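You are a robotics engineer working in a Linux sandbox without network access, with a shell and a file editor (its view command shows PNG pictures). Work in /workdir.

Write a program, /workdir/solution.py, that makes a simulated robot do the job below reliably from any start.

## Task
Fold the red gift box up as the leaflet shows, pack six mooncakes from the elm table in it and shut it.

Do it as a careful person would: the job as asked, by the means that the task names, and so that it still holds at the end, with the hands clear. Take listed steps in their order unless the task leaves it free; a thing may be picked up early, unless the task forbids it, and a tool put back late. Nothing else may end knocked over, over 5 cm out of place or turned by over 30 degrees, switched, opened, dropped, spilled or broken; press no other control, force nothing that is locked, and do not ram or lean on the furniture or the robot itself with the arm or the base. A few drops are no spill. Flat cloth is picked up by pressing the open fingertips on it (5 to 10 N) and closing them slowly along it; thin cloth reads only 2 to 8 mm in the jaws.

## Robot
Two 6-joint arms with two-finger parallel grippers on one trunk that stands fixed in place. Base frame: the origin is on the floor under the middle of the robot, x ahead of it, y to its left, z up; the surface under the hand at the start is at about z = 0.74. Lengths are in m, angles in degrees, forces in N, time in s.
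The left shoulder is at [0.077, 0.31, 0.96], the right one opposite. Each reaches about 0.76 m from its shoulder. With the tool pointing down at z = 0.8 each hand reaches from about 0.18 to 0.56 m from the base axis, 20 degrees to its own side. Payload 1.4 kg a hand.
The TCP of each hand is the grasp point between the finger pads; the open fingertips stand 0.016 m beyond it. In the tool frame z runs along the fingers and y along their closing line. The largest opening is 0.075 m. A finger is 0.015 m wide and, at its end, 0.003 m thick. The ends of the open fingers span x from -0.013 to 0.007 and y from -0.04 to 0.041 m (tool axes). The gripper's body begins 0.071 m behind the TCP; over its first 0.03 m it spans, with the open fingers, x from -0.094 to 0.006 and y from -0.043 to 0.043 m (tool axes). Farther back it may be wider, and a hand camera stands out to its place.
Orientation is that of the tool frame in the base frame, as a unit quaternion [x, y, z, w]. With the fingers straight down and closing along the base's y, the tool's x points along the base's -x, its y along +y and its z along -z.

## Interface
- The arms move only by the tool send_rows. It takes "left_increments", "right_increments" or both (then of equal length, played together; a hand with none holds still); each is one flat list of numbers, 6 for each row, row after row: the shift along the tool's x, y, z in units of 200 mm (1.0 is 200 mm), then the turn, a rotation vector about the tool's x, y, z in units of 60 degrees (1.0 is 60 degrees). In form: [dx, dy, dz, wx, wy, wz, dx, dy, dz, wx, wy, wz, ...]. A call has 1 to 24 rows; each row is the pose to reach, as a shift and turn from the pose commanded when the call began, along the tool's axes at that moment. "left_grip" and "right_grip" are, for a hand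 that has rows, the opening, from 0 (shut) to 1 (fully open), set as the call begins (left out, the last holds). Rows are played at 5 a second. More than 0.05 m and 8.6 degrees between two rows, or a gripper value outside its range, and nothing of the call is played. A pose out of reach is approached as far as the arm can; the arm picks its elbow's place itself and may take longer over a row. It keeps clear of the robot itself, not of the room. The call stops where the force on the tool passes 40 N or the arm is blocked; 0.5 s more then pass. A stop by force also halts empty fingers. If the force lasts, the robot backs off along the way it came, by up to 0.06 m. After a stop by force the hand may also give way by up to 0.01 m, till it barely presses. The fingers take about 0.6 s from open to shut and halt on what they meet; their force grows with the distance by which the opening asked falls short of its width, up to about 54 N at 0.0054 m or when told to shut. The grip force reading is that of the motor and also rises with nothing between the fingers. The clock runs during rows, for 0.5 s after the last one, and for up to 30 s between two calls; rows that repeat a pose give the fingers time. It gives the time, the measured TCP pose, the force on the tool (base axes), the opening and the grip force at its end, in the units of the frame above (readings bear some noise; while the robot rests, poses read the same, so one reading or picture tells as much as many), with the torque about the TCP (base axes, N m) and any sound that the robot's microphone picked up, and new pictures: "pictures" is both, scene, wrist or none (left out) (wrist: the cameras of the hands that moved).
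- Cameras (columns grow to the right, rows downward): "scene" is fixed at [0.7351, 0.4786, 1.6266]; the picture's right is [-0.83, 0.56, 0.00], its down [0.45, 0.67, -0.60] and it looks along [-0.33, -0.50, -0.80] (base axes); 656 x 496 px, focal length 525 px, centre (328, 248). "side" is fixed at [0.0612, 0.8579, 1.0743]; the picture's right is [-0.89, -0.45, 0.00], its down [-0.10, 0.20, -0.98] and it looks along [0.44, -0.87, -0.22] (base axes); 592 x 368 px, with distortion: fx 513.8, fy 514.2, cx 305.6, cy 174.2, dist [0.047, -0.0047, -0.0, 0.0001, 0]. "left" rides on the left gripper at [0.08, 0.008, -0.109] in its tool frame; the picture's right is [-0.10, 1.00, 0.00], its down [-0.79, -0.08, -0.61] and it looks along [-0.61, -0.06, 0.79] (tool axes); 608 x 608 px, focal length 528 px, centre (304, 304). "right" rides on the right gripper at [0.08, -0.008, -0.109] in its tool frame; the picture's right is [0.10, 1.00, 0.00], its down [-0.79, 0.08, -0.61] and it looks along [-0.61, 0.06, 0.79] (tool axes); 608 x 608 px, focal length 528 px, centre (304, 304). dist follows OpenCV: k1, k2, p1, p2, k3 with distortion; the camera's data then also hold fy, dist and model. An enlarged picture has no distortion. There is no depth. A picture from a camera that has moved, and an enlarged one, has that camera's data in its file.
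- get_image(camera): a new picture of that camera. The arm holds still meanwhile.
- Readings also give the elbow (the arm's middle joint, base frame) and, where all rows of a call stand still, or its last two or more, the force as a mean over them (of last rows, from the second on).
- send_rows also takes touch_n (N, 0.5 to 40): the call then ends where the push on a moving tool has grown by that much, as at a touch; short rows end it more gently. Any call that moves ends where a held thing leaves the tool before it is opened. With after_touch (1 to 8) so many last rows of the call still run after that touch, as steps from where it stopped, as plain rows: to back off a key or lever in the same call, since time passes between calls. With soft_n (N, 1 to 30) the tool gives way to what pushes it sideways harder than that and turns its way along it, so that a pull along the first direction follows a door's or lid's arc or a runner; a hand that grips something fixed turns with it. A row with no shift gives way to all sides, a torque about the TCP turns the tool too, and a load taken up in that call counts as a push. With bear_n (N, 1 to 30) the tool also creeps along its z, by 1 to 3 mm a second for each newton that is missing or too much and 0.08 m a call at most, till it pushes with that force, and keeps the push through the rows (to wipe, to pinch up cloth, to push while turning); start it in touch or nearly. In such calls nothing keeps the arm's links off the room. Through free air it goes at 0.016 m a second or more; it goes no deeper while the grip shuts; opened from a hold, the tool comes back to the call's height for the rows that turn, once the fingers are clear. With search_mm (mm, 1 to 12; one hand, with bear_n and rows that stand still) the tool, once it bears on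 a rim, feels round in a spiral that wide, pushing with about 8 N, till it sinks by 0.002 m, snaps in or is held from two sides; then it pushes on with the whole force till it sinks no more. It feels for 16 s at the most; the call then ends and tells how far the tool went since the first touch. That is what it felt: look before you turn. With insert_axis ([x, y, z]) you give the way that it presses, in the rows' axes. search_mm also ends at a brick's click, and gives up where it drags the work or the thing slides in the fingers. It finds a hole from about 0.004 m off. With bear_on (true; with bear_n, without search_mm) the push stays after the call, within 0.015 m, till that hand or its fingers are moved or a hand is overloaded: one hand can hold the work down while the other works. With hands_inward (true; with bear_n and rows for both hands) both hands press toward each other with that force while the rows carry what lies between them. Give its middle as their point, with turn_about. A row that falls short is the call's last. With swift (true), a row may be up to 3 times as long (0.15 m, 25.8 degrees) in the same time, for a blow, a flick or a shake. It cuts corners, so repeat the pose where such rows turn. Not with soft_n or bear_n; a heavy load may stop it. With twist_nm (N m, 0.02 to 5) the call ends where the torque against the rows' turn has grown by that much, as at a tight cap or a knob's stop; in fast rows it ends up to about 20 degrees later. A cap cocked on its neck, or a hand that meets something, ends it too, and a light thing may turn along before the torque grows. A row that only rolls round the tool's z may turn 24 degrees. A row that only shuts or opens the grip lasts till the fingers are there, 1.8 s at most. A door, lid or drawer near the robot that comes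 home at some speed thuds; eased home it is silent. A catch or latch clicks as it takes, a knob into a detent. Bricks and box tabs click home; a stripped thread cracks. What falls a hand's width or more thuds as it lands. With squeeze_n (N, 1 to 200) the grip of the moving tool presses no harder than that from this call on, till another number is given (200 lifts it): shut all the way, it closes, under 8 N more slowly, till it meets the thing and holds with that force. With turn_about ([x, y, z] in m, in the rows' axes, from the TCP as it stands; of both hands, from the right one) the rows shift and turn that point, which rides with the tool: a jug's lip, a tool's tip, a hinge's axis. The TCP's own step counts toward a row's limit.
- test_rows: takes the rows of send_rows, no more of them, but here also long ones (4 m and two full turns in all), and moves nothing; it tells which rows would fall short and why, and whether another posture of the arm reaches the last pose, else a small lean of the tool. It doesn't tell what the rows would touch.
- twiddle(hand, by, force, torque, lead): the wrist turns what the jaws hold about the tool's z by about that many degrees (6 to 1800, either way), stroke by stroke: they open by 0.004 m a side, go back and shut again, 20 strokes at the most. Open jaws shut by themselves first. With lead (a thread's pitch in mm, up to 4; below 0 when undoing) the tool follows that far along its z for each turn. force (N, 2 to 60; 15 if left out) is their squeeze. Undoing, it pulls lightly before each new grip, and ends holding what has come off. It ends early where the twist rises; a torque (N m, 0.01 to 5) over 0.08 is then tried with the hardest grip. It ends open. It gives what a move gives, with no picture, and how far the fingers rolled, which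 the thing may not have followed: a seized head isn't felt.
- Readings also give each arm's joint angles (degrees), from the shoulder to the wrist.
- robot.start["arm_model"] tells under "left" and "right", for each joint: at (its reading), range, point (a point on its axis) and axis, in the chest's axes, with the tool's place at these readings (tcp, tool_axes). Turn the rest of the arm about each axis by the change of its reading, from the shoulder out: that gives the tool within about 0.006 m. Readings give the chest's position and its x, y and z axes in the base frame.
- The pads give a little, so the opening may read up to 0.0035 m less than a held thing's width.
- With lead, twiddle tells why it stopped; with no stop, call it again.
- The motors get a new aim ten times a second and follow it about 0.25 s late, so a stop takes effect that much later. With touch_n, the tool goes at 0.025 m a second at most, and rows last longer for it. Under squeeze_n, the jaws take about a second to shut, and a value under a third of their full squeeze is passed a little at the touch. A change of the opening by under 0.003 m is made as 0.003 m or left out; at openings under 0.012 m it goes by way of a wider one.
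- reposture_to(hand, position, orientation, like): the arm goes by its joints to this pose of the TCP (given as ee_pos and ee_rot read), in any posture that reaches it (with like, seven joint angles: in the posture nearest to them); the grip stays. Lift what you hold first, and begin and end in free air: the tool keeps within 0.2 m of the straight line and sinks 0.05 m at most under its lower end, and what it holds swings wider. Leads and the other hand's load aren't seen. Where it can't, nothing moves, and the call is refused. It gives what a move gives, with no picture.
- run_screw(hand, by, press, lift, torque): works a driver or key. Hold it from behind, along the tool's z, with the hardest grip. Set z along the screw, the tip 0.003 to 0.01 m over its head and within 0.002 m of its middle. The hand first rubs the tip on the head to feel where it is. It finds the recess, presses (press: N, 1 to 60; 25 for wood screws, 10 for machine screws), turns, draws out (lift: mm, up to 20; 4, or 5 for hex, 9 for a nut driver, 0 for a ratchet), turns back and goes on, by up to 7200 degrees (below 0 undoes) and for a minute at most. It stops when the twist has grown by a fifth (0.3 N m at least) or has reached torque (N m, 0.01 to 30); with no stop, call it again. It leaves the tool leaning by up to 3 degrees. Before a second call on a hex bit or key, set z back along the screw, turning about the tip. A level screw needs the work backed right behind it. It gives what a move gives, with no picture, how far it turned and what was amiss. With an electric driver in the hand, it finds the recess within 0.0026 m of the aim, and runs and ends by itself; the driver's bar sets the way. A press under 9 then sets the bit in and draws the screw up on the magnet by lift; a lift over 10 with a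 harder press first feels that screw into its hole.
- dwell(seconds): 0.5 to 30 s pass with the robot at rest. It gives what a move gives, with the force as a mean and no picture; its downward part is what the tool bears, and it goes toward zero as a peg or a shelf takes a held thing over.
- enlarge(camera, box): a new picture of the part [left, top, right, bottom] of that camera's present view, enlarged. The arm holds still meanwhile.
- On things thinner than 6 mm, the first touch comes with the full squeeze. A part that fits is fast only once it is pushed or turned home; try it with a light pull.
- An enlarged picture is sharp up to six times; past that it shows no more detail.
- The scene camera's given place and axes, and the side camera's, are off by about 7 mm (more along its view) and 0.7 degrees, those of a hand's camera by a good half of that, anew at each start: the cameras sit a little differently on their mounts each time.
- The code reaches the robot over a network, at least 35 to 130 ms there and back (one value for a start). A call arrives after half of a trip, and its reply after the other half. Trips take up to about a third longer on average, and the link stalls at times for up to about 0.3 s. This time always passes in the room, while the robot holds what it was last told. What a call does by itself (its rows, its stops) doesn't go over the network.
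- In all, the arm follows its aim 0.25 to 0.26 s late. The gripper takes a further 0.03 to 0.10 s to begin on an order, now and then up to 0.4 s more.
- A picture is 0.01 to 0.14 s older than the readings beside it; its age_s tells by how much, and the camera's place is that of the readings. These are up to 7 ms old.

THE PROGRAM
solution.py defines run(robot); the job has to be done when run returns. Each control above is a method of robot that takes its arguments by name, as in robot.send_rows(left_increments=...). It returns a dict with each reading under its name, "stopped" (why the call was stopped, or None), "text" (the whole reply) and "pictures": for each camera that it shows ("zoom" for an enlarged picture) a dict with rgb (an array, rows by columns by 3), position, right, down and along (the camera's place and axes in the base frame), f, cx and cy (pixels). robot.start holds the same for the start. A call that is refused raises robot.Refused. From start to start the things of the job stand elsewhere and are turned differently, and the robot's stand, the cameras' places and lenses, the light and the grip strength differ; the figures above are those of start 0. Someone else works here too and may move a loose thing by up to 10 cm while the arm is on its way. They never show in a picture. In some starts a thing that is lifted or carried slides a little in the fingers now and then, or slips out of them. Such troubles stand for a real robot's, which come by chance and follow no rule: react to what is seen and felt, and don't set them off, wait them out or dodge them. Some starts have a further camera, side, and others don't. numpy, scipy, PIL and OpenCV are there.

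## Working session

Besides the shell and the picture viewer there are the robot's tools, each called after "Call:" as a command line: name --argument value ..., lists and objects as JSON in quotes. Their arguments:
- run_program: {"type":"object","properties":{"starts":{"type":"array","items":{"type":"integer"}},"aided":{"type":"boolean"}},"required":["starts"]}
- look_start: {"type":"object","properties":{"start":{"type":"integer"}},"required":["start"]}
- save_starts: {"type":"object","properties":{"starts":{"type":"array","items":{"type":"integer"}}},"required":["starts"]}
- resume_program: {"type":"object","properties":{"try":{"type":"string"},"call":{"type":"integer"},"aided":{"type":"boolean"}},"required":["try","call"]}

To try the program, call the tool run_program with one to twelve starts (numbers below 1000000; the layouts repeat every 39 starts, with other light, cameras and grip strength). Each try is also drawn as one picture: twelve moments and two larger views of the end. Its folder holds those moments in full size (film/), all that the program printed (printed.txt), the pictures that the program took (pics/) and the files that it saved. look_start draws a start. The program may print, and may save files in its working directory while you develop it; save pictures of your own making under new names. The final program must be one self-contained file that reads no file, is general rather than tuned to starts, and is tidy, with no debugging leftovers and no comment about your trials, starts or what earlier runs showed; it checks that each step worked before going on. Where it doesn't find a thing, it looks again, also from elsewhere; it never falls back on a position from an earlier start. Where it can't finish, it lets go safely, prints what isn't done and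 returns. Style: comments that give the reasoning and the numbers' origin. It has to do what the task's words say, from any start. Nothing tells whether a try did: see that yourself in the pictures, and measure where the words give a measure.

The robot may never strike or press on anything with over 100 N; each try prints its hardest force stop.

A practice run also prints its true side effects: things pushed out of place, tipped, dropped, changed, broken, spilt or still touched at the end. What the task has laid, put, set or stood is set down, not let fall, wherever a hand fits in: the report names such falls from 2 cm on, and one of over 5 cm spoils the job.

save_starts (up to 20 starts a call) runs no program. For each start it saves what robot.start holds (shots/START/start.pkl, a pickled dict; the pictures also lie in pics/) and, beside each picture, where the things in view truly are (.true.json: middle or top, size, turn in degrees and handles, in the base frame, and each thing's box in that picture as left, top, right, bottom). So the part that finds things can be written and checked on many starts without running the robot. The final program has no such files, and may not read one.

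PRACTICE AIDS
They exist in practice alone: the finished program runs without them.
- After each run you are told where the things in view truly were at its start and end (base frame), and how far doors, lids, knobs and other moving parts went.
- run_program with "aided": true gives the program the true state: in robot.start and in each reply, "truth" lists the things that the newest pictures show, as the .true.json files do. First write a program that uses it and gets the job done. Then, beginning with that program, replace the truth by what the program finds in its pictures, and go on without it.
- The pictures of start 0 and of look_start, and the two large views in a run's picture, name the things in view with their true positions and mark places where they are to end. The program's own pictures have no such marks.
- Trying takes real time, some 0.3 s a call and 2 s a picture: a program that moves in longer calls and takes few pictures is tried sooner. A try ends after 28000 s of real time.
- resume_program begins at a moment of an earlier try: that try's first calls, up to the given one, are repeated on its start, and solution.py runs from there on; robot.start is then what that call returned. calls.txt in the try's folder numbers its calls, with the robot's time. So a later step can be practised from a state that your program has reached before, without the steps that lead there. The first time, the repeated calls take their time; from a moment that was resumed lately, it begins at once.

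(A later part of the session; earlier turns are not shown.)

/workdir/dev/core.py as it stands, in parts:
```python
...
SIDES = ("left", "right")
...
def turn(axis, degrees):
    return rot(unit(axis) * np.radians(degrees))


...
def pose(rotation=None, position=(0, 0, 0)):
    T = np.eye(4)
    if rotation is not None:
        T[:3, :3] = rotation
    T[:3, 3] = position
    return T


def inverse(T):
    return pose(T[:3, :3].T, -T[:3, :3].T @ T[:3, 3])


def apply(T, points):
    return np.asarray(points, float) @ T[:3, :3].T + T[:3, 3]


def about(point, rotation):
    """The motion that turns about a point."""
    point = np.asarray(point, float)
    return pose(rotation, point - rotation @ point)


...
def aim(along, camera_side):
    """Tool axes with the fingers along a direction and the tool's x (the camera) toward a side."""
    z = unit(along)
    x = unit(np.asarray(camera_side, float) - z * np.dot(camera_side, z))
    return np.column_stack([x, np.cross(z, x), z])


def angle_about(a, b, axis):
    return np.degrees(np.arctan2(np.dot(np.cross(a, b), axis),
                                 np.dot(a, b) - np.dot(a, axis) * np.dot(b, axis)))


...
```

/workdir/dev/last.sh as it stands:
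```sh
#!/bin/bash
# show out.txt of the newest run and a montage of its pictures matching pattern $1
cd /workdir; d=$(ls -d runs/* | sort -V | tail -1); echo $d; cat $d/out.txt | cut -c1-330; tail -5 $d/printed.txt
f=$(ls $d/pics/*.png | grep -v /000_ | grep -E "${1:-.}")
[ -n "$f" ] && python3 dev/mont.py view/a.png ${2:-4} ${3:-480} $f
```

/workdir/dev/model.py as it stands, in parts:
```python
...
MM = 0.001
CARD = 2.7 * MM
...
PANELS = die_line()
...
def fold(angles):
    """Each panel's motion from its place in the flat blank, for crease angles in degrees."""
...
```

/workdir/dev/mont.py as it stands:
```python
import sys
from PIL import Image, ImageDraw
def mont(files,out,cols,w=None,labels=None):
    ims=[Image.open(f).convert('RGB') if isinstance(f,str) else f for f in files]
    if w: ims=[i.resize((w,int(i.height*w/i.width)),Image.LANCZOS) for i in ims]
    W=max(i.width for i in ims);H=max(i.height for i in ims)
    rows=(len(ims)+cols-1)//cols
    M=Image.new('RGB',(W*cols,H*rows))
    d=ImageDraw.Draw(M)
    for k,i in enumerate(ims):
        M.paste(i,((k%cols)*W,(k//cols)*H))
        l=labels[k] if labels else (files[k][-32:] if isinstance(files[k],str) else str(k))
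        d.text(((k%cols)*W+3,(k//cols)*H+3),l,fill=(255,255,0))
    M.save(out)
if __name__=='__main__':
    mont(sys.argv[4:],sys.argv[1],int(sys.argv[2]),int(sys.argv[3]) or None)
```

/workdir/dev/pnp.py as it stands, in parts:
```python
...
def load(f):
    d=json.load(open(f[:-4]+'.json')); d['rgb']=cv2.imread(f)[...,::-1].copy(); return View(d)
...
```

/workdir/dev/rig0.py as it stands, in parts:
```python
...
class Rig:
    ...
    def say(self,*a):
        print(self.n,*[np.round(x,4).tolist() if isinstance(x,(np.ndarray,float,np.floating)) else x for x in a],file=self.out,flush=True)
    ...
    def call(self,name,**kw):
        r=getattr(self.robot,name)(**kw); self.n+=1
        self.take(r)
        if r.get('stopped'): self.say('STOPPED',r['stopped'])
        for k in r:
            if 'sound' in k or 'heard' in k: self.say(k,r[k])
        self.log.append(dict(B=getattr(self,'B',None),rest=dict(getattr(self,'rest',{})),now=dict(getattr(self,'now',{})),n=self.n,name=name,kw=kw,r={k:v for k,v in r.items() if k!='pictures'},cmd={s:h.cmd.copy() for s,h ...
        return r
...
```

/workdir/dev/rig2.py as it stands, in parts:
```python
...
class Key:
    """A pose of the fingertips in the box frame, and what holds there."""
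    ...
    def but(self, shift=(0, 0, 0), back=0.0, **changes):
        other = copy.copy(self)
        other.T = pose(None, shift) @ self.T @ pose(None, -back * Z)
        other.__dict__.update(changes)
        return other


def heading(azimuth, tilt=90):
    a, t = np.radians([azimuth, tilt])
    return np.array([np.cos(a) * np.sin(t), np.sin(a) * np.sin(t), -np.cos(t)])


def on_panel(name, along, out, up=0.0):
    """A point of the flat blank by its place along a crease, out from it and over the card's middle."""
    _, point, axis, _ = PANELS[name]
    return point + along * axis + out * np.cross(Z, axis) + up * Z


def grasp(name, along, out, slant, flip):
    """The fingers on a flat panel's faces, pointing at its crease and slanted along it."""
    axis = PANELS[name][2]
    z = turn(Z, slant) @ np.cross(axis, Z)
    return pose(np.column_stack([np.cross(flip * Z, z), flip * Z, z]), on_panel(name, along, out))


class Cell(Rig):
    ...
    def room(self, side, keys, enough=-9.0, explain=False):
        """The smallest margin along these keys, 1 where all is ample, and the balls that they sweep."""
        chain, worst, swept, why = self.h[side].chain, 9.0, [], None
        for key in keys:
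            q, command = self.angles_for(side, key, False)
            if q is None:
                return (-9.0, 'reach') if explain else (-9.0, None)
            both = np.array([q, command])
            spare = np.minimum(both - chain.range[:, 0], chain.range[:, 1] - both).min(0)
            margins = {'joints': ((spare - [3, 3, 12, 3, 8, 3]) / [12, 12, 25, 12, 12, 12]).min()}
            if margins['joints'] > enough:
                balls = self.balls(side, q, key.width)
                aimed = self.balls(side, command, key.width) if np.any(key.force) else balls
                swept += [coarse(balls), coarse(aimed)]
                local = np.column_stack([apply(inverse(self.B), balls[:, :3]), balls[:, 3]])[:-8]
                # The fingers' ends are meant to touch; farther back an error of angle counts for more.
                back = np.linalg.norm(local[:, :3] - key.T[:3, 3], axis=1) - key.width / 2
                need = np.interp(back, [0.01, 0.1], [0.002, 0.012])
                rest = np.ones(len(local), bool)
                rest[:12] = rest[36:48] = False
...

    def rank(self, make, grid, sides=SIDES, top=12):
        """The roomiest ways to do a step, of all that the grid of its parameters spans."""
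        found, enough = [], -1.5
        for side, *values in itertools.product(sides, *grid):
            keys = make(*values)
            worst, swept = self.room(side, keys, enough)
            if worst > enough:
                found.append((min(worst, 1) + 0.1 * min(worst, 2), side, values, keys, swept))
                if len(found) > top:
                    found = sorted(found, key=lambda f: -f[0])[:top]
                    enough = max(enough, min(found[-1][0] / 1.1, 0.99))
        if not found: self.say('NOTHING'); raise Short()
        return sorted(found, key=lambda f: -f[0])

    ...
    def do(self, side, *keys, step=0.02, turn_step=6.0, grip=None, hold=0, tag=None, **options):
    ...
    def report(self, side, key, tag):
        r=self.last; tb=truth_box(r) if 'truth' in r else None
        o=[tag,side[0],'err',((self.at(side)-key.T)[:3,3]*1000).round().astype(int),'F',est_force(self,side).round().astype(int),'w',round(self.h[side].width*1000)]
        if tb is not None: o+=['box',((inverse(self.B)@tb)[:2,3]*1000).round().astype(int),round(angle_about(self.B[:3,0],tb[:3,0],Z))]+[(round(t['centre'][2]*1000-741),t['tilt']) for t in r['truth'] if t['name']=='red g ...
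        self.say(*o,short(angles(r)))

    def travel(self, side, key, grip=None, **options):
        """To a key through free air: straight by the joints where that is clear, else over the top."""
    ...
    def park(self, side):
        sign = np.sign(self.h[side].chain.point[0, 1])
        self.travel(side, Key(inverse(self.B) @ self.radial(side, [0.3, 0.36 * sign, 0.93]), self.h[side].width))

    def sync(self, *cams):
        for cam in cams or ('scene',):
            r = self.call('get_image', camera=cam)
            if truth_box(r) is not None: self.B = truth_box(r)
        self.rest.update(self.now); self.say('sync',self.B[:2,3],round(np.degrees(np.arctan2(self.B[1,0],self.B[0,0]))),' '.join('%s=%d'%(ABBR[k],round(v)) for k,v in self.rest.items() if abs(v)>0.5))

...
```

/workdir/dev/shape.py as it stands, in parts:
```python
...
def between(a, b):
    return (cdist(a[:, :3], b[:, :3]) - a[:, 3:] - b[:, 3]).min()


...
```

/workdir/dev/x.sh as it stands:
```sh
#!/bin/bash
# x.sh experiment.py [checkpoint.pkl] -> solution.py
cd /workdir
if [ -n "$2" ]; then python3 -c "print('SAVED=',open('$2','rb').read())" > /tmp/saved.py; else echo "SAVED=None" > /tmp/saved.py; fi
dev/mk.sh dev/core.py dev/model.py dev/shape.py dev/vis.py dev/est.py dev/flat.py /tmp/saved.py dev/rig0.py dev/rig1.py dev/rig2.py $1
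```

```bash
cd /workdir && cat dev/rig1.py dev/est.py dev/flat.py dev/vis.py
```

```text
KJ=np.array([80,80,80,10,10,10.])
TIP=pose(None,[0,0,0.016])
def P(R,x,y,z): return pose(R,np.array([x,y,z])/1000)
def dirn(az,tilt):
    a,t=np.radians([az,tilt]); return np.array([np.cos(a)*np.sin(t),np.sin(a)*np.sin(t),-np.cos(t)])
def hor(az): return dirn(az,90)
class Short(Exception): pass
class Rig2(Rig):
    def view(self,cam,r=None):
        r=r or self.last; v=View(r['pictures'][cam]); v.hand=None
        if cam in SIDES:
            h=self.h[cam]; v.hand=h; v.q=h.chain.joints(h.read); v.mount=inverse(h.read)@v.T; v.width=h.width
        return v
    def fresh(self,side):
        i=self.b.part[side,'play']; self.b.x[i]=0; self.b.forget(i,self.b.spread[i])
    def calibrate(self):
        b=self.b=Belief(); B=truth_box(self.robot.start)
        b['box']=[*B[:3,3],0,0,np.arctan2(B[1,0],B[0,0])]; b.forget(b.part['box'],[.001,.001,.0005,.001,.001,.005])
        self.B=B
        for side,sg in (('left',1),('right',-1)):
            self.go(side,self.radial(side,[0.25,0.4*sg,0.95]))
        for side,sg in (('left',1),('right',-1)):
            for (y,z,tilt,roll) in ((40-sg*110,200,15,0),(40-sg*60,170,25,50*sg),(40-sg*110,130,15,-40*sg)):
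                p=apply(B,[0,y/1000,z/1000]); p[0]=min(p[0],0.42)
                self.go(side,self.radial(side,p,tilt,roll),grip=1,hold=1,pictures='wrist')
                self.fresh(side); v=self.view(side)
                self.say(side,b.see_fingertips(v),see_flat(b,v),np.degrees(b[side,'zero']).round(1),(b[side,'mount']*1000).round(1))
            self.fresh(side)
            self.go(side,self.radial(side,[0.25,0.4*sg,0.95]))
        self.B=b.box()
    def corr(self,side,T,sign):
        h=self.h[side]; q=h.chain.joints(T)
        if q is None: raise RuntimeError('unreachable %s %s'%(side,T[:3,3]))
        return h.chain.forward(q+sign*self.b.joint_errors(h,q))
    def w(self,side,T,F=(0,0,0),off=(0,0,0)):
        c=self.h[side].chain; W=self.corr(side,self.B@T@inverse(TIP),-1); q=c.joints(W); p,a=c.lines(q)
        return c.forward(q+np.degrees(np.cross(a,apply(W,TIP[:3,3]+off)-p)@(self.B[:3,:3]@np.array(F,float))/KJ))
    def at(self,side): return inverse(self.B)@self.corr(side,self.h[side].read,1)@TIP
    def check(self,r):
        bad=[v for k,v in r.items() if 'out of reach' in k]
        if bad: self.say('SHORT',bad); self.call('get_image',camera='scene'); raise Short()
    def mv(self,side,*Ts,quiet=False,**kw):
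        r=self.go(side,*[self.w(side,T) for T in Ts],**kw); self.check(r)
        if not quiet: self.rep(side,r,Ts[-1])
        return r
    def push(self,side,T,F,step=0.008,hold=1,off=(0,0,0),**kw):
        r=self.go(side,self.w(side,T,F,off),step=step,hold=hold,**kw); self.check(r); self.rep(side,r,T); return r
    def rep(self,side,r,T):
        a=self.at(side); tb=truth_box(r) if 'truth' in r else None
        self.say(side[0],(T[:3,3]*1000).round().astype(int),'err',((a-T)[:3,3]*1000).round(1),'F',(self.B[:3,:3].T@self.h[side].force).round(1),'M',(self.B[:3,:3].T@self.h[side].torque).round(2),'rot',np.degrees(rotvec(a[:3,:3]@T[:3,:3].T)).round(1),'w',round(self.h[side].width*1000,1),r.get(side+'_grasp_force'),{k:round(v) for k,v in angles(r).items() if abs(v)>0.5} or '',*(['box',((inverse(self.B)@tb)[:2,3]*1000).round().astype(int),round(angle_about(self.B[:3,0],tb[:3,0],Z)),[t['tilt'] for t in r['truth'] if t['name']=='red gift box'][0]] if tb is not None else []))
    def zoom(self,p,half=0.12,cam='scene'):
        v=View(self.robot.start['pictures'][cam]) if cam in self.robot.start.get('pictures',{}) and not hasattr(self,'cams') else self.cams[cam]
        w=apply(self.B,np.array(p)/1000); c=v.project(w); s=half*v.f/np.linalg.norm(w-v.T[:3,3])
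        return self.call('enlarge',camera=cam,box=[float(x) for x in (c[0]-s*1.3,c[1]-s,c[0]+s*1.3,c[1]+s)])
    def keepcams(self):
        self.cams={k:{a:b for a,b in v.items() if a!='rgb'} for k,v in self.robot.start['pictures'].items()}
        self.cams={k:View(v) for k,v in self.cams.items()}
def start(robot):
    g=Rig2(robot,SAVED)
    if SAVED is None: g.keepcams(); g.calibrate(); g.checkpoint('cal')
    return g
def run(robot):
    g=start(robot)
    try: work(g)
    except Short: pass
    finally: g.dump()
def both(g,paths,tag='',**kw):
    """paths: side -> list of (T,F,off) in box frame"""
    P_={}
    for s,p in paths.items():
        A=g.h[s].cmd; out=[]
        for T,F,off in p:
            W=g.w(s,T,F,off); out+=g.line(A,W,kw.get('step',0.02),6); A=W
        P_[s]=out
    kw.pop('step',None)
    hold=kw.pop('hold',0); n=max(len(p) for p in P_.values())
    for s,p in P_.items():
        if len(p)<n:
            q=[g.h[s].cmd]+p; P_[s]=[blend(q[min(int(u),len(p)-1)],q[min(int(u),len(p)-1)+1],u-min(int(u),len(p)-1)) for u in np.linspace(0,len(p),n+1)[1:]]
        P_[s]=P_[s]+P_[s][-1:]*hold
    r=g.play(P_,**kw); g.check(r)
    o=[tag]
    for s,p in paths.items():
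        a=g.at(s); T=p[-1][0]
        o+=[s[0],'err',((a-T)[:3,3]*1000).round().astype(int),'F',est_force(g,s).round().astype(int)]
    tb=truth_box(r) if 'truth' in r else None
    if tb is not None: o+=['box',((inverse(g.B)@tb)[:2,3]*1000).round().astype(int),round(angle_about(g.B[:3,0],tb[:3,0],Z))]+[(round(t['centre'][2]*1000-741),t['tilt']) for t in r['truth'] if t['name']=='red gift box']
    g.say(*o,short(angles(r)))
    return r
def short(a): return ' '.join('%s=%d'%(''.join(w[0] for w in k.split()) if ' ' in k else k,round(v)) for k,v in sorted(a.items()) if abs(v)>0.5)
def est_force(g,s):
    h=g.h[s]; c=h.chain; q=c.joints(h.read); p,a=c.lines(q); J=np.cross(a,apply(h.read,TIP[:3,3])-p)
    w=1/np.array([.5,.5,.5,.1,.1,.1]); tau=KJ*np.radians(c.joints(h.cmd)-q)
    return g.B[:3,:3].T@np.linalg.lstsq(J*w[:,None],tau*w,rcond=None)[0]


# ---------------------------------------------------------------------------------------------
# What the robot knows: one Gaussian over the arms' errors, the cameras' mounts and the box.

APEX = np.array([4.8, 2.0, 16.0]) * MM   # a shut finger's top as its camera sees it, tool axes


class Belief:
    def __init__(self):
        spreads = {"scene": [0.008, 0.008, 0.015, 0.012, 0.012, 0.012],
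                   "box": [0.1, 0.1, 0.0005, 0.001, 0.001, 0.5],
                   "folds": [0.002] * len(CREASES)}
        for side in SIDES:
            spreads[side, "zero"] = np.radians([0.7] * 6)
            spreads[side, "sag"] = np.radians([0, 0.04, 0.05, 0.15, 0.15, 0])
            spreads[side, "play"] = np.radians([0.15, 0.2, 0.15, 0.2, 0.25, 0.25])
            spreads[side, "mount"] = [0.004, 0.004, 0.008, 0.007, 0.007, 0.007]
        ends = np.cumsum([len(v) for v in spreads.values()])
        self.part = {k: np.arange(e - len(v), e) for (k, v), e in zip(spreads.items(), ends)}
        self.spread = np.concatenate(list(spreads.values())) + 1e-7
        self.x = np.zeros(ends[-1])
        self.P = np.diag(self.spread ** 2)
        for side in SIDES:
            self[side, "sag"] = np.radians([0, 0.04, 0.05, 0.12, 0.1, 0])

    def __getitem__(self, key):
        return self.x[self.part[key]]

    def __setitem__(self, key, value):
        self.x[self.part[key]] = value

    def forget(self, index, spread):
        self.P[index, :] = self.P[:, index] = 0
        self.P[index, index] = np.square(spread)

    def loosen(self, index, spread):
        self.P[index, index] += np.square(spread)

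    def box(self):
        b = self["box"]
        return pose(rot([b[3], b[4], 0]) @ rot(b[5] * Z), b[:3])

    def folds(self):
        return dict(zip(CREASES, np.degrees(self["folds"])))

    def crease(self, name):
        return self.part["folds"][CREASES.index(name)]

    def joint_errors(self, hand, q):
        side = hand.side
        return np.degrees(self[side, "zero"] + self[side, "play"]
                          + self[side, "sag"] * hand.chain.weight_torques(q))

    def camera(self, view):
        """A picture's true camera pose, and each unknown's effect on it as (index, v, w) twists."""
        if view.hand is None:
            key, T, twists = "scene", view.T @ nudge(self["scene"]), []
        else:
            side, chain = view.hand.side, view.hand.chain
            key, q = (side, "mount"), view.q + self.joint_errors(view.hand, view.q)
            T = chain.forward(q) @ view.mount @ nudge(self[key])
            load = chain.weight_torques(view.q)
            twists = [(self.part[side, name][j], gain * np.cross(p, a), gain * a)
                      for j, (p, a) in enumerate(zip(*chain.lines(q)))
                      for name, gain in (("zero", 1), ("play", 1), ("sag", load[j]))]
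        for k, a in enumerate(T[:3, :3].T):
            twists += [(self.part[key][k], a, 0 * a), (self.part[key][k + 3], np.cross(T[:3, 3], a), a)]
        return T, twists

    def solve(self, measure, prior, rounds=3):
        """Gauss-Newton from the present mean; measure() gives weighted residuals and slopes."""
        information = np.linalg.inv(self.P / np.outer(self.spread, self.spread))
        for _ in range(rounds):
            r, J = measure()
            J = J * self.spread
            H = information + J.T @ J
            self.x = self.x - self.spread * np.linalg.solve(H, J.T @ r + information @ ((self.x - prior) / self.spread))
        return np.linalg.inv(H) * np.outer(self.spread, self.spread)

    def see_fingertips(self, view):
        """Tie the hand's camera to the fingers by the pixels of their open tips."""
        key = (view.hand.side, "mount")
        tips = np.array([APEX * [1, s, 1] + s * view.width / 2 * Y for s in (1, -1)])
        found = [finger_apex(view, p) for p in view.project(tips, view.mount @ nudge(self[key]))]
        if found[0] is None or found[1] is None:
            return False

        def residuals(six):
            return (view.project(tips, view.mount @ nudge(six)) - found).ravel() / 0.6

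        def measure():
            J = np.zeros((4, len(self.x)))
            r = residuals(self[key])
            J[:, self.part[key]] = np.array([residuals(self[key] + 1e-6 * e) - r for e in np.eye(6)]).T / 1e-6
            return r, J

        prior = self.x.copy()
        P = self.solve(measure, prior)
        if np.abs(residuals(self[key])).max() > 2.5:
            self.x = prior
            return False
        self.P = P
        return True

    def slopes(self, view, points, panels, normals):
        """Pixels of points of the blank, and how each unknown moves them along image normals."""
        T, twists = self.camera(view)
        B, placed = self.box(), fold(self.folds())
        motions = np.array([B @ placed[name] for name in NAMES])
        world = np.einsum("nij,nj->ni", motions[panels, :3, :3], points) + motions[panels, :3, 3]
        local = apply(inverse(T), world)
        depth = np.maximum(local[:, 2:], 1e-3)
        g = np.hstack([normals, -(normals * local[:, :2]).sum(1, keepdims=True) / depth]) * view.f / depth
        g = g @ T[:3, :3].T
        moment = np.cross(world, g)
        J = np.zeros((len(points), len(self.x)))
        for index, v, w in twists:
            J[:, index] = -(g @ v + moment @ w)
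        J[:, self.part["box"]] = np.hstack([g, np.cross(world - B[:3, 3], g)])
        for name in CREASES:
            _, point, axis, _ = PANELS[name]
            M = motions[NAMES.index(name)]
            carried = np.array([name in lineage(other) for other in NAMES])[panels]
            J[:, self.crease(name)] = carried * (np.cross(world - apply(M, point), g) @ (M[:3, :3] @ axis))
        return view.project(world, T), J


def finger_mask(belief, view):
    m = np.zeros(view.rgb.shape[:2], np.uint8)
    if view.hand is not None:
        C = view.mount @ nudge(belief[view.hand.side, "mount"])
        for s in (1, -1):
            pts = np.array([(7, -1, 18), (7, 6, 18), (-10, -1, 18), (-10, 6, 18), (8, -1, -60), (8, 28, -60), (-94, -1, -55), (-94, 28, -55)]) * MM
            pts = (pts + Y * view.width / 2) * [1, s, 1]
            cv2.fillConvexPoly(m, cv2.convexHull(view.project(pts, C).astype(np.int32)), 1)
        m[int(view.project([0.012, 0, -0.05], C)[1]):] = 1
    return m


def see_flat(belief, view, ranges=(24, 12, 8, 5, 3, 2)):
    red, mask = redness(view.rgb), finger_mask(belief, view)
    prior = belief.x.copy()
    size = np.array(view.rgb.shape[1::-1])
    pts = EDGE_AT + CARD * Z
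    for reach in ranges:
        T, _ = belief.camera(view)
        placed = fold(belief.folds()); B = belief.box()
        M = np.array([B @ placed[n] for n in NAMES])[EDGE_PANEL]
        at = lambda q: view.project(np.einsum("nij,nj->ni", M[:, :3, :3], q) + M[:, :3, 3], T)
        p = at(pts); t = at(pts + np.cross(EDGE_OUT, Z) * MM) - p
        n = np.stack([-t[:, 1], t[:, 0]], 1) / np.linalg.norm(t, axis=1)[:, None]
        n *= np.sign(((at(pts + EDGE_OUT * MM) - p) * n).sum(1))[:, None]
        s = np.arange(-reach - 2, reach + 2.01, 0.5)
        px = np.clip(p[:, None] + n[:, None] * s[None, :, None], -10, 1000)
        pr, mk = sample(red, px), sample(mask, px)
        g = (pr[:, :-8] - pr[:, 8:]) * (mk[:, :-8] == 0) * (mk[:, 8:] == 0) * (pr[:, :-8] > 0.6)
        k, val = g.argmax(1), g.max(1)
        ok = (p > 5).all(1) & (p < size - 5).all(1) & (val > 0.45) & (sample(mask, np.clip(p, -10, 1000)) == 0)
        w = np.clip(g - val[:, None] * 0.6, 0, None) * (abs(np.arange(g.shape[1])[None] - k[:, None]) < 6)
        e = (p + n * ((w * s[4:-4]).sum(1) / (w.sum(1) + 1e-9))[:, None])[ok]
        if ok.sum() < 10:
            belief.x = prior
            return 0, 9
        def measure():
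            q, J = belief.slopes(view, pts[ok], EDGE_PANEL[ok], n[ok])
            r = ((q - e) * n[ok]).sum(1)
            w = 1 / (max(1.5, reach / 3) * np.sqrt(1 + (r / max(0.7, reach / 3)) ** 2))
            measure.r = r
            return r * w, J * w[:, None]
        P = belief.solve(measure, prior)
    belief.P = P
    return int(ok.sum()), float(np.median(abs(measure.r)))


# The blank in its own frame (m): origin under the middle of the floor panel, y toward the lid.
CARD = 0.0027
HALF_OUTLINE = np.array([
    (0, 285.6), (75.5, 285.6), (87, 253.1), (92.5, 253.1), (92.5, 245.9), (125, 233.5), (125, 157.4),
    (117.9, 143.5), (110.7, 132.9), (101.9, 124.4), (96.9, 122.1), (92.6, 121.1), (92.6, 115.3),
    (96.4, 115.3), (96.4, 70.7), (99.9, 70.7), (99.9, 118.8), (125.6, 118.8), (135.6, 98.9),
    (135.6, 70.7), (137.5, 70.7), (137.5, -70.7), (135.6, -70.7), (135.6, -104.8), (125.7, -124.8),
    (100, -124.8), (100, -70.7), (97.9, -70.7), (97.9, -117), (94.1, -117), (90.9, -162),
    (70.6, -162), (69.1, -164.9), (37.4, -164.9), (35.9, -162), (0, -162)]) / 1000
HALF_SLOT = np.array([(35, -65.9), (35, -70.7), (71.5, -70.7), (71.5, -65.9), (35, -65.9)]) / 1000


def redness(rgb):
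    """log(R B / G^2): about 1.2 on the card, 0 on grey, below 0 on wood and pastry."""
    c = np.log(cv2.GaussianBlur(rgb.astype(np.float32), (0, 0), 0.8) + 6)
    return c[..., 0] + c[..., 2] - 2 * c[..., 1]


def sample(image, pixels):
    p = np.asarray(pixels, np.float32)
    flat = p.reshape(-1, p.shape[-2], 2) if p.ndim > 2 else p[None]
    out = cv2.remap(image, flat[..., 0], flat[..., 1], cv2.INTER_LINEAR, borderMode=cv2.BORDER_REPLICATE)
    return out.reshape(p.shape[:-1] + image.shape[2:])


def outline_points(spacing=0.004):
    pts, out, seg = [], [], []
    k = 0
    for line in (HALF_OUTLINE, HALF_SLOT):
        for a, b in zip(line[:-1], line[1:]):
            length = np.linalg.norm(b - a)
            n = int(length / spacing)
            d = (b - a) / length
            for s in (np.arange(n) + 0.5) / max(n, 1):
                for m in (1, -1):
                    p = a + s * (b - a)
                    pts.append((m * p[0], p[1], CARD)); out.append((-m * d[1], d[0], 0)); seg.append(k)
            k += 1
    return np.array(pts), np.array(out), np.array(seg)


def finger_apex(view, guess):
    """The pixel of a fingertip's top in a hand picture, near a guess; None where it isn't clear."""
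    red = cv2.GaussianBlur(view.rgb[..., 0].astype(np.float32), (0, 0), 0.7)
    u, v = np.round(guess).astype(int)
    left, top = u - 55, v - 45
    patch = cv2.resize(red[top:v + 60, left:u + 55], None, fx=4, fy=4, interpolation=cv2.INTER_LINEAR)
    dark, bright = np.percentile(patch[-80:], 8), np.percentile(patch[:160], 10)
    if bright < 1.5 * dark + 15:
        return None
    _, labels, stats, _ = cv2.connectedComponentsWithStats((patch < (dark + bright) / 2).astype(np.uint8))
    rows, columns = np.nonzero(labels == 1 + stats[1:, cv2.CC_STAT_AREA].argmax())
    first = rows.min()
    cap = (rows >= first + 16) & (rows < first + 32)
    if first == 0 or not cap.any() or not 24 < cap.sum() / 16 < 80:
        return None
    # The cap's area gives its top more finely than its first row does.
    height = np.count_nonzero(rows < first + 24) / (cap.sum() / 16)
    return np.array([left + (columns[cap].mean() + 0.5) / 4 - 0.5, top + (first + 24 - height) / 4 - 0.5])
```

View /workdir/start0/pics/000_scene.png

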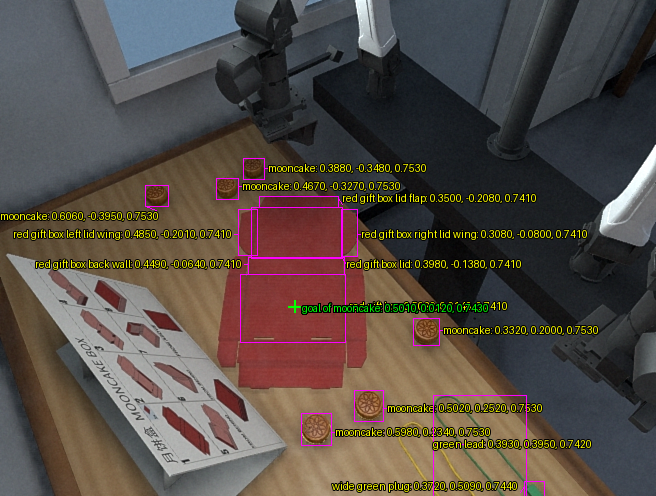

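```bash
cd /workdir && cat shots/32/pics/000_scene.true.json | python3 -c "
import json,sys
d=json.load(sys.stdin)
for t in (d if isinstance(d,list) else d.get('things',d)): print(t)
" | cut -c1-330 | head -30; ls view
```

```text
{'name': 'red gift box', 'centre': [0.422, 0.037, 0.741], 'size': [0.193, 0.148, 0.003], 'yaw': -179.0, 'tilt': 0, 'foot_top_z': [0.74, 0.743], 'box': [266, 243, 406, 354]}
{'name': 'mooncake', 'centre': [0.487, -0.297, 0.753], 'size': [0.048, 0.048, 0.026], 'yaw': -10.0, 'tilt': 0, 'foot_top_z': [0.74, 0.766], 'box': [191, 192, 216, 216]}
{'name': 'red gift box inside', 'top': [0.422, 0.035, 0.743], 'size': [0.166, 0.111], 'yaw': -179.0}
{'name': 'mooncake', 'centre': [0.638, -0.2, 0.753], 'size': [0.048, 0.048, 0.026], 'yaw': 44.0, 'tilt': 0, 'foot_top_z': [0.74, 0.766], 'box': [144, 257, 173, 284]}
{'name': 'mooncake', 'centre': [0.501, 0.286, 0.753], 'size': [0.048, 0.048, 0.026], 'yaw': -73.0, 'tilt': 0, 'foot_top_z': [0.74, 0.766], 'box': [388, 406, 421, 442]}
{'name': 'mooncake', 'centre': [0.642, 0.145, 0.753], 'size': [0.048, 0.048, 0.026], 'yaw': 20.0, 'tilt': 0, 'foot_top_z': [0.74, 0.766], 'box': [252, 393, 285, 428]}
{'name': 'mooncake', 'centre': [0.407, -0.313, 0.753], 'size': [0.048, 0.048, 0.026], 'yaw': -39.0, 'tilt': 0, 'foot_top_z': [0.74, 0.766], 'box': [221, 171, 245, 194]}
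{'name': 'mooncake', 'centre': [0.353, 0.274, 0.753], 'size': [0.048, 0.048, 0.026], 'yaw': -104.0, 'tilt': 0, 'foot_top_z': [0.74, 0.766], 'box': [451, 345, 482, 377]}
{'name': 'red gift box right lid wing', 'centre': [0.317, -0.152, 0.741], 'handles': [[0.308, -0.161, 0.741]], 'moves': 'turns', 'axis': [-0.02, 1.0, 0.0], 'pivot': [0.333, -0.149, 0.741], 'now': 0.0, 'shut_open': [90.0, 0.0], 'box': [292, 192, 335, 230]}
{'name': 'red gift box right back ear', 'centre': [0.306, -0.059, 0.741], 'handles': [[0.311, -0.076, 0.741]], 'moves': 'turns', 'axis': [-1.0, -0.02, 0.0], 'pivot': [0.305, -0.036, 0.741], 'now': 0.0, 'shut_open': [90.0, 0.0], 'box': [335, 223, 365, 243]}
{'name': 'red gift box lid', 'centre': [0.425, -0.147, 0.741], 'moves': 'turns', 'axis': [-1.0, -0.02, 0.0], 'pivot': [0.424, -0.078, 0.741], 'now': 0.0, 'shut_open': [90.0, 0.0], 'box': [212, 194, 333, 281]}
{'name': 'red gift box back wall', 'centre': [0.423, -0.058, 0.741], 'moves': 'turns', 'axis': [-1.0, -0.02, 0.0], 'pivot': [0.423, -0.037, 0.741], 'now': -0.0, 'shut_open': [90.0, 0.0], 'box': [252, 231, 349, 296]}
{'name': 'red gift box right side', 'centre': [0.305, 0.035, 0.741], 'moves': 'turns', 'axis': [-0.02, 1.0, 0.0], 'pivot': [0.325, 0.035, 0.741], 'now': 0.0, 'shut_open': [90.0, 0.0], 'box': [351, 234, 421, 290]}
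{'name': 'red gift box lid flap', 'centre': [0.426, -0.233, 0.741], 'handles': [[0.426, -0.241, 0.741]], 'moves': 'turns', 'axis': [-1.0, -0.02, 0.0], 'pivot': [0.426, -0.216, 0.741], 'now': 0.0, 'shut_open': [90.0, 0.0], 'box': [211, 190, 287, 236]}
{'name': 'green lead', 'centre': [0.393, 0.445, 0.742], 'corners': [[0.414, 0.54, 0.744], [0.372, 0.538, 0.744], [0.375, 0.366, 0.742], [0.408, 0.364, 0.742]], 'top_z': 0.745, 'box': [486, 413, 597, 496]}
{'name': 'wide green plug', 'centre': [0.372, 0.559, 0.744], 'size': [0.009, 0.016, 0.046], 'yaw': -107.0, 'tilt': 90, 'foot_top_z': [0.74, 0.749]}
a.png
```

```bash
cd /workdir && cat > dev/sk.py <<'E'


LENGTH = {"side": 0.041, "inner": 0.04, "flap": 0.0325, "wing": 0.033}
SLANTS = [0, -12, 12, -25, 25, -35, 35, -45, 45]


def kind(name):
    return name if isinstance(name, str) else name[0]


def bent(name, angle):
    return {"rim": angle / 2, "inner": angle / 2} if name == "inner" else {name: angle}


def rolling_pinch(name, rest, along, slant, flip, last):
    """One fingertip pins the parent panel, the other takes the cut edge and lifts it as the hand rolls."""
    root = "rim" if name == "inner" else name
    inside = np.interp(rest, [0, 10], [22, 10]) * MM
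    parent, point, axis, _ = PANELS[root]
    R = (about(point, turn(axis, 90)) @ grasp(root, along, 0, slant, flip))[:3, :3]
    spread = np.sign(R[:, 1] @ np.cross(Z, axis)) * Y
    rim = lambda angle: apply(fold(bent(name, angle))[name], on_panel(name, along, LENGTH[kind(name)]))
    pin = lambda angle: on_panel(root, along, -np.interp(angle - rest, [25, 60], [inside, 0.002]), CARD / 2)

    def key(roll, width, press, angle, share=0.0, lift=0.0):
        T = pose(turn(axis, roll) @ R, pin(angle) + Z * (lift + 0.004 * abs(np.sin(np.radians(slant))))) @ pose(None, spread * width / 2)
        return Key(T, width, -press * Z, spread * width * (share - 0.5), bent(name, angle), (parent, root, name))

    wide = min(np.linalg.norm(rim(rest) - pin(rest)) + 0.011, 0.074)
    keys = [key(-2.4, wide, 0, rest, lift=0.05), key(-2.4, wide, 0, rest, lift=0.004), key(-2.4, wide, 28, rest, 0.5)]
    start = rim(rest) - pin(rest)
    for angle in np.linspace(rest, last, 2 + int((last - rest) / 9)):
        edge = rim(angle) - pin(angle)
        roll = angle_about(start, edge, axis) - 2.4
        keys.append(key(roll, edge @ turn(axis, roll) @ np.cross(Z, axis), np.interp(angle - rest, [35, 60], [28, 14]), angle, 0.5 if angle == rest else 0.0))
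    return keys


def roll_up(g, name, lasts=(70, 55, 40), alongs=(-45, 0, 45), squeeze=22, sides=SIDES):
    rest = sum(g.rest.get(n, 0) for n in bent(name, 0))
    make = lambda *v: rolling_pinch(name, rest, *v)
    pick = lambda keys: [keys[-1], keys[2], keys[-4]]
    for last in lasts:
        found = g.rank(lambda *v: pick(make(*v)), [np.array(alongs) * MM, SLANTS, [1, -1], [last]], sides, must=False)
        if found and found[0][0] > 0.5: break
    score, side, values, _, _ = found[0]
    keys = make(*values); g.say('pinch', name, side, values, score, g.room(side, pick(keys), explain=True))
    g.park(SIDES[side == 'left'])
    g.travel(side, keys[0], pictures='wrist')
    g.do(side, keys[1]); g.do(side, keys[2], step=0.012, tag='press')
    g.do(side, keys[3], grip=0.0, squeeze_n=squeeze, hold=5, tag='squeeze')
    g.do(side, *keys[4:], turn_step=3, tag='rolled', pictures='wrist')
    for t in (2, 6):
        g.call('dwell', seconds=t); g.report(side, keys[-1], 'held')
    g.do(side, keys[-1].but((0, 0, 0.003), force=0 * Z), grip=keys[0].width, squeeze_n=200, hold=2)
    g.do(side, keys[-1].but((0, 0, 0.05), force=0 * Z), keys[0]); g.sync(side)


def pressing(g, side, x, y, tilt, swing, roll, press=18):
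    """A shut hand bearing on the flat card, leaning back toward its own shoulder."""
    point = np.array([x, y, CARD])
    out = point - apply(inverse(g.B), g.h[side].chain.point[0])
    azimuth = np.degrees(np.arctan2(out[1], out[0])) + swing
    R = aim(heading(azimuth, tilt), -heading(azimuth + roll))
    T = pose(R, point + 0.004 * Z * np.hypot(*R[2, :2]))
    return [Key(T, 0, -press * Z, touch=("floor", "back", "front", "lid"))]


def with_holder(g, found, spots, press=18):
    """The best pair of a way to do a step and a place for the other hand to hold the blank down."""
    best = None
    for side in {f[1] for f in found}:
        other = SIDES[side == "left"]
        holds = g.rank(lambda spot, *v: pressing(g, other, *spot, *v, press), [np.array(spots) * MM, [10, 22, 33], [-35, 0, 35], [0, -60, 60, 180]], [other], top=150, must=False)
        for f, hold in itertools.product([f for f in found if f[1] == side], holds):
            if best is None or min(f[0], hold[0]) > best[0]:
                apart = between(f[4], hold[4])
                score = min(f[0], hold[0], apart / 0.06)
                if best is None or score > best[0]:
                    best = score, f, hold, apart
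    g.say('pair', best[0], best[1][:3], best[2][:3], best[3])
    return best[1], best[2]


def hold_down(g, hold):
    side, key = hold[1], hold[3][0]
    g.travel(side, key.but((0, 0, 0.06), force=0 * Z, touch=()))
    g.do(side, key.but((0, 0, 0.004), force=0 * Z)); g.do(side, key, step=0.012, tag='hold')


def let_up(g, hold):
    side, key = hold[1], hold[3][0]
    g.do(side, key.but(force=0 * Z), key.but((0, 0, 0.06), force=0 * Z))


def push_over(name, rest, along, slant, flip, lean, last=135):
    """The shut fingers' flat side gets behind the panel's edge and carries it along its arc."""
    _, point, axis, _ = PANELS[name]
    keys = []
    for angle in np.linspace(rest, last, 8):
        tilt = np.interp(angle, [60, last], [lean, min(lean, 5)])
        R = (about(point, turn(axis, 90 - tilt)) @ grasp(name, along, 0, slant, flip))[:3, :3]
        M = about(point, turn(axis, angle))
        edge = apply(M, on_panel(name, along, LENGTH[kind(name)], -CARD / 2))
        down, inward = turn(axis, 90 - tilt) @ np.cross(axis, Z), turn(axis, 90 - tilt) @ Z
        if angle < 90 - tilt:
            tip = edge + down * min(0.014, (edge[2] - 0.001 - 0.004 * abs(np.sin(np.radians(slant)))) / -down[2]) - 0.004 * inward
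        else:
            tip = apply(M, on_panel(name, along, 0.028, -0.005))
        normal = M[:3, 2]
        force = np.interp(angle - rest, [0, 20, 60], [0, 5, 5]) * normal + np.interp(angle + tilt, [30, 60], [3, 0]) * M[:3, :3] @ np.cross(axis, Z)
        keys.append(Key(pose(R, tip), 0, force, folds={name: angle}, touch=(name,)))
    outside = np.cross(Z, axis) * 0.012
    return [keys[0].but(outside + 0.05 * Z, force=0 * Z), keys[0].but(outside, force=0 * Z)] + keys


def side_over(g, s):
    name = ('side', s); rest = g.rest.get(name, 0)
    make = lambda *v: push_over(name, rest, *v)
    pick = lambda keys: [keys[1], keys[-1], keys[5]]
    for lean in [l for l in (35, 20, 8, -5) if l + rest < 60] or [-5]:
        found = g.rank(lambda *v: pick(make(*v)), [np.array([-45, 0, 45]) * MM, SLANTS, [1, -1], [lean]], must=False, top=20)
        if found and found[0][0] > 0.5: break
    f, hold = with_holder(g, found, [(x, y) for x in (-50, 0, 50) for y in (-55, 55)])
    side, keys = f[1], make(*f[2])
    g.park(side); hold_down(g, hold)
    g.travel(side, keys[0]); g.do(side, keys[1], tag='beside')
    for k in range(2, len(keys), 2): g.do(side, *keys[k:k + 2], step=0.01, tag='push', pictures='wrist' if k == 4 else 'none')
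    g.call('dwell', seconds=12); g.report(side, keys[-1], 'held')
    g.do(side, keys[-1].but((s * 0.012, 0, 0.03), force=0 * Z), keys[-1].but((s * 0.02, 0, 0.06), force=0 * Z))
    let_up(g, hold); g.sync(side)
E
python3 - <<'E'
import re
p='/workdir/dev/rig2.py'; s=open(p).read()
s=s.replace("def rank(self, make, grid, sides=SIDES, top=12):","def rank(self, make, grid, sides=SIDES, top=12, must=True):").replace("if not found: self.say('NOTHING')","if not found and must: self.say('NOTHING')")
open(p,'w').write(s)
E
cat > dev/e20.py <<'E'
def work(g):
    g.things=np.array([[*t['centre'],0.027] for t in g.robot.start['truth'] if t['name']=='mooncake']).reshape(-1,4)
    for s in (-1,1):
        roll_up(g,('side',s))
        if g.rest.get(('side',s),0)<6: return
        side_over(g,s)
    g.sync()
E
dev/x.sh "dev/sk.py dev/e20.py" runs/009_start32/cp_cal.pkl; cat dev/mk.sh
```

```text
#!/bin/bash
# usage: mk.sh file... ; concatenates into solution.py
cd /workdir; cat "$@" > solution.py; python3 -c "import ast;ast.parse(open('solution.py').read())"
```

Call:
resume_program --try "009_start32" --call 10 --aided true

```text
start 32: the program ran to its end; ended at 66 s after 11 calls; force stops 0; side effects: none; picture: runs/035_start32/film.png
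truly, at the start (base frame, m): red gift box middle [0.422, 0.037, 0.741], turned -179.0 degrees; mooncake middle [0.487, -0.297, 0.753], turned -10.0 degrees; red gift box inside top [0.422, 0.035, 0.743], turned -179.0 degrees; mooncake middle [0.638, -0.2, 0.753], turned 44.0 degrees; mooncake middle [0.501, 0.286, 0.753], turned -73.0 degrees; mooncake middle [0.642, 0.145, 0.753], turned 20.0 degrees; mooncake middle [0.407, -0.313, 0.753], turned -39.0 degrees; mooncake middle [0.353, 0.274, 0.753], turned -104.0 degrees; red gift box right lid wing middle [0.317, -0.152, 0.741], turned to 0.0 degrees (shut 90.0, open 0.0); red gift box right back ear middle [0.306, -0.059, 0.741], turned to 0.0 degrees (shut 90.0, open 0.0); red gift box lid middle [0.425, -0.147, 0.741], turned to 0.0 degrees (shut 90.0, open 0.0); red gift box back wall middle [0.423, -0.058, 0.741], turned to -0.0 degrees (shut 90.0, open 0.0); red gift box right side middle [0.305, 0.035, 0.741], turned to 0.0 degrees (shut 90.0, open 0.0); red gift box lid flap middle [0.426, -0.233, 0.741], turned to 0.0 degrees (shut 90.0, open 0.0); green lead middle [0.393, 0.445, 0.742]; wide green plug middle [0.372, 0.559, 0.744], turned -107.0 degrees
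truly, at the end (base frame, m): red gift box middle [0.443, 0.026, 0.742], turned 177.0 degrees; mooncake middle [0.487, -0.297, 0.753], turned -10.0 degrees; red gift box inside top [0.443, 0.024, 0.743], turned 177.0 degrees; mooncake middle [0.638, -0.2, 0.753], turned 44.0 degrees; mooncake middle [0.501, 0.286, 0.753], turned -73.0 degrees; mooncake middle [0.642, 0.145, 0.753], turned 20.0 degrees; mooncake middle [0.407, -0.313, 0.753], turned -39.0 degrees; mooncake middle [0.353, 0.274, 0.753], turned -104.0 degrees; red gift box left side middle [0.56, 0.021, 0.743], turned to 4.1 degrees (shut 90.0, open 0.0); red gift box left back ear middle [0.555, -0.073, 0.743], turned to 0.0 degrees (shut 90.0, open 0.0); red gift box back wall middle [0.439, -0.069, 0.741], turned to -0.0 degrees (shut 90.0, open 0.0); red gift box left front ear middle [0.564, 0.117, 0.743], turned to 0.0 degrees (shut 90.0, open 0.0); red gift box front wall middle [0.447, 0.121, 0.742], turned to 0.0 degrees (shut 90.0, open 0.0); red gift box left lid wing middle [0.542, -0.166, 0.742], turned to 0.0 degrees (shut 90.0, open 0.0); red gift box wall top middle [0.448, 0.145, 0.742], turned to -0.0 degrees (shut 90.0, open 0.0); red gift box lid middle [0.435, -0.158, 0.741], turned to 0.0 degrees (shut 90.0, open 0.0)
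truly, parts that move: red gift box right lid wing turns from 90 (shut) to 0 (open) degrees: 0 at the start, 0 to 0 on the way, 0 at the end; red gift box right back ear turns from 90 (shut) to 0 (open) degrees: 0 at the start, 0 to 0 on the way, 0 at the end; red gift box lid turns from 90 (shut) to 0 (open) degrees: 0 at the start, -0.1 to 0 on the way, 0 at the end; red gift box back wall turns from 90 (shut) to 0 (open) degrees: -0 at the start, -0 to 0.1 on the way, -0 at the end; red gift box right side turns from 90 (shut) to 0 (open) degrees: 0 at the start, 0 to 0 on the way, 0 at the end; red gift box lid flap turns from 90 (shut) to 0 (open) degrees: 0 at the start, 0 to 0 on the way, 0 at the end; red gift box right front ear turns from 90 (shut) to 0 (open) degrees: 0 at the start, 0 to 0 on the way, 0 at the end; red gift box left side turns from 90 (shut) to 0 (open) degrees: 0 at the start, 0 to 4.1 on the way, 4.1 at the end
```

```bash
cd /workdir && dev/last.sh zzz
```

```text
runs/035_start32
10 pinch ('side', -1) left [np.float64(0.045), 35, -1, 70] 1.1254 (np.float64(1.25), ('table', 0))
14 STOPPED stopped in row 15 (left hand): the arm was blocked (hand on something outside); the commanded pose is now the measured one
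14 press l err [3, -4, 2] F [0, 0, 0] w 75 box [0, 1] 0 (0, 0) 
15 STOPPED stopped in row 12 (left hand): the arm was blocked (hand on something outside); the commanded pose is now the measured one
15 squeeze l err [-5, -4, 2] F [0, 0, 0] w 54 box [0, 2] 0 (0, 0) ls=1
16 STOPPED stopped in row 24 (left hand): the arm was blocked (hand on something outside); the commanded pose is now the measured one
16 rolled l err [8, -7, -14] F [0, 0, 0] w 0 box [-1, 1] 1 (0, 0) ls=4
17 held l err [8, -7, -15] F [0, 0, 0] w 0 box [-1, 1] 1 (0, 0) ls=4
18 held l err [8, -6, -15] F [0, 0, 0] w 0 box [-1, 1] 0 (0, 0) ls=4
21 sync [0.443, 0.026] 177 ls=4
21 checkpoint end call 21
```

```bash
cd /workdir && python3 - <<'E'
p='/workdir/dev/rig2.py'; s=open(p).read()
s=s.replace("            if margins['joints'] > enough:\n","            margins['lag'] = (20.5 - abs(command - q).max()) / 4\n            if min(margins.values()) > enough:\n")
open(p,'w').write(s)
p='/workdir/dev/sk.py'; s=open(p).read()
s=s.replace("slant, flip, last):\n    \"\"\"One","slant, flip, last, hard=25):\n    \"\"\"One").replace("wide, 28, rest","wide, hard, rest").replace("[28, 14]","[hard, 10]").replace("squeeze=22","squeeze=19").replace("[35, 60]","[30, 55]")
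s=s.replace("pick = lambda keys: [keys[-1], keys[2], keys[-4]]","pick = lambda keys: [keys[-1], keys[2], keys[min(7, len(keys) - 2)]]")
open(p,'w').write(s)
E
dev/x.sh "dev/sk.py dev/e20.py" runs/009_start32/cp_cal.pkl
```

```text
(no output)
```

Call:
resume_program --try "009_start32" --call 10 --aided true

```text
start 32: the program ran to its end; ended at 66 s after 12 calls; force stops 0; side effects: none; picture: runs/036_start32/film.png
truly, at the start (base frame, m): red gift box middle [0.422, 0.037, 0.741], turned -179.0 degrees; mooncake middle [0.487, -0.297, 0.753], turned -10.0 degrees; red gift box inside top [0.422, 0.035, 0.743], turned -179.0 degrees; mooncake middle [0.638, -0.2, 0.753], turned 44.0 degrees; mooncake middle [0.501, 0.286, 0.753], turned -73.0 degrees; mooncake middle [0.642, 0.145, 0.753], turned 20.0 degrees; mooncake middle [0.407, -0.313, 0.753], turned -39.0 degrees; mooncake middle [0.353, 0.274, 0.753], turned -104.0 degrees; red gift box right lid wing middle [0.317, -0.152, 0.741], turned to 0.0 degrees (shut 90.0, open 0.0); red gift box right back ear middle [0.306, -0.059, 0.741], turned to 0.0 degrees (shut 90.0, open 0.0); red gift box lid middle [0.425, -0.147, 0.741], turned to 0.0 degrees (shut 90.0, open 0.0); red gift box back wall middle [0.423, -0.058, 0.741], turned to -0.0 degrees (shut 90.0, open 0.0); red gift box right side middle [0.305, 0.035, 0.741], turned to 0.0 degrees (shut 90.0, open 0.0); red gift box lid flap middle [0.426, -0.233, 0.741], turned to 0.0 degrees (shut 90.0, open 0.0); green lead middle [0.393, 0.445, 0.742]; wide green plug middle [0.372, 0.559, 0.744], turned -107.0 degrees
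truly, at the end (base frame, m): red gift box middle [0.444, 0.028, 0.742], turned 179.0 degrees; mooncake middle [0.487, -0.297, 0.753], turned -10.0 degrees; red gift box inside top [0.444, 0.026, 0.743], turned 179.0 degrees; mooncake middle [0.638, -0.2, 0.753], turned 44.0 degrees; mooncake middle [0.501, 0.286, 0.753], turned -73.0 degrees; mooncake middle [0.642, 0.145, 0.753], turned 20.0 degrees; mooncake middle [0.407, -0.313, 0.753], turned -39.0 degrees; mooncake middle [0.353, 0.274, 0.753], turned -104.0 degrees; red gift box left side middle [0.561, 0.026, 0.742], turned to 2.0 degrees (shut 90.0, open 0.0); red gift box left back ear middle [0.56, -0.068, 0.742], turned to 0.0 degrees (shut 90.0, open 0.0); red gift box back wall middle [0.443, -0.067, 0.742], turned to -0.0 degrees (shut 90.0, open 0.0); red gift box left front ear middle [0.563, 0.122, 0.742], turned to 0.0 degrees (shut 90.0, open 0.0); red gift box front wall middle [0.446, 0.122, 0.742], turned to 0.0 degrees (shut 90.0, open 0.0); red gift box left lid wing middle [0.549, -0.161, 0.742], turned to 0.0 degrees (shut 90.0, open 0.0); red gift box wall top middle [0.446, 0.146, 0.742], turned to -0.0 degrees (shut 90.0, open 0.0); red gift box lid middle [0.441, -0.157, 0.742], turned to -0.0 degrees (shut 90.0, open 0.0)
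truly, parts that move: red gift box right lid wing turns from 90 (shut) to 0 (open) degrees: 0 at the start, 0 to 0 on the way, 0 at the end; red gift box right back ear turns from 90 (shut) to 0 (open) degrees: 0 at the start, 0 to 0 on the way, 0 at the end; red gift box lid turns from 90 (shut) to 0 (open) degrees: 0 at the start, 0 to 0 on the way, -0 at the end; red gift box back wall turns from 90 (shut) to 0 (open) degrees: -0 at the start, -0 to -0 on the way, -0 at the end; red gift box right side turns from 90 (shut) to 0 (open) degrees: 0 at the start, 0 to 0 on the way, 0 at the end; red gift box lid flap turns from 90 (shut) to 0 (open) degrees: 0 at the start, 0 to 0 on the way, 0 at the end; red gift box right front ear turns from 90 (shut) to 0 (open) degrees: 0 at the start, 0 to 0 on the way, 0 at the end; red gift box left side turns from 90 (shut) to 0 (open) degrees: 0 at the start, 0 to 2 on the way, 2 at the end
```

```bash
cd /workdir && dev/last.sh zzz
```

```text
runs/036_start32
10 pinch ('side', -1) left [np.float64(0.045), 35, -1, 70] 1.1254 (np.float64(1.25), ('table', 0))
14 press l err [7, -10, -6] F [-1, 2, -25] w 74 box [0, 1] 0 (0, 0) 
15 squeeze l err [2, -9, -7] F [0, 1, -25] w 59 box [-3, 1] 0 (0, 0) 
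17 rolled l err [9, -2, -17] F [-1, 0, -8] w 0 box [-15, 3] -1 (0, 0) ls=2
18 held l err [9, -2, -17] F [-1, 0, -8] w 0 box [-15, 3] -1 (0, 0) ls=2
19 held l err [9, -2, -17] F [-1, 0, -8] w 0 box [-15, 3] -1 (0, 0) ls=2
22 sync [0.444, 0.028] 179 ls=2
22 checkpoint end call 22
```

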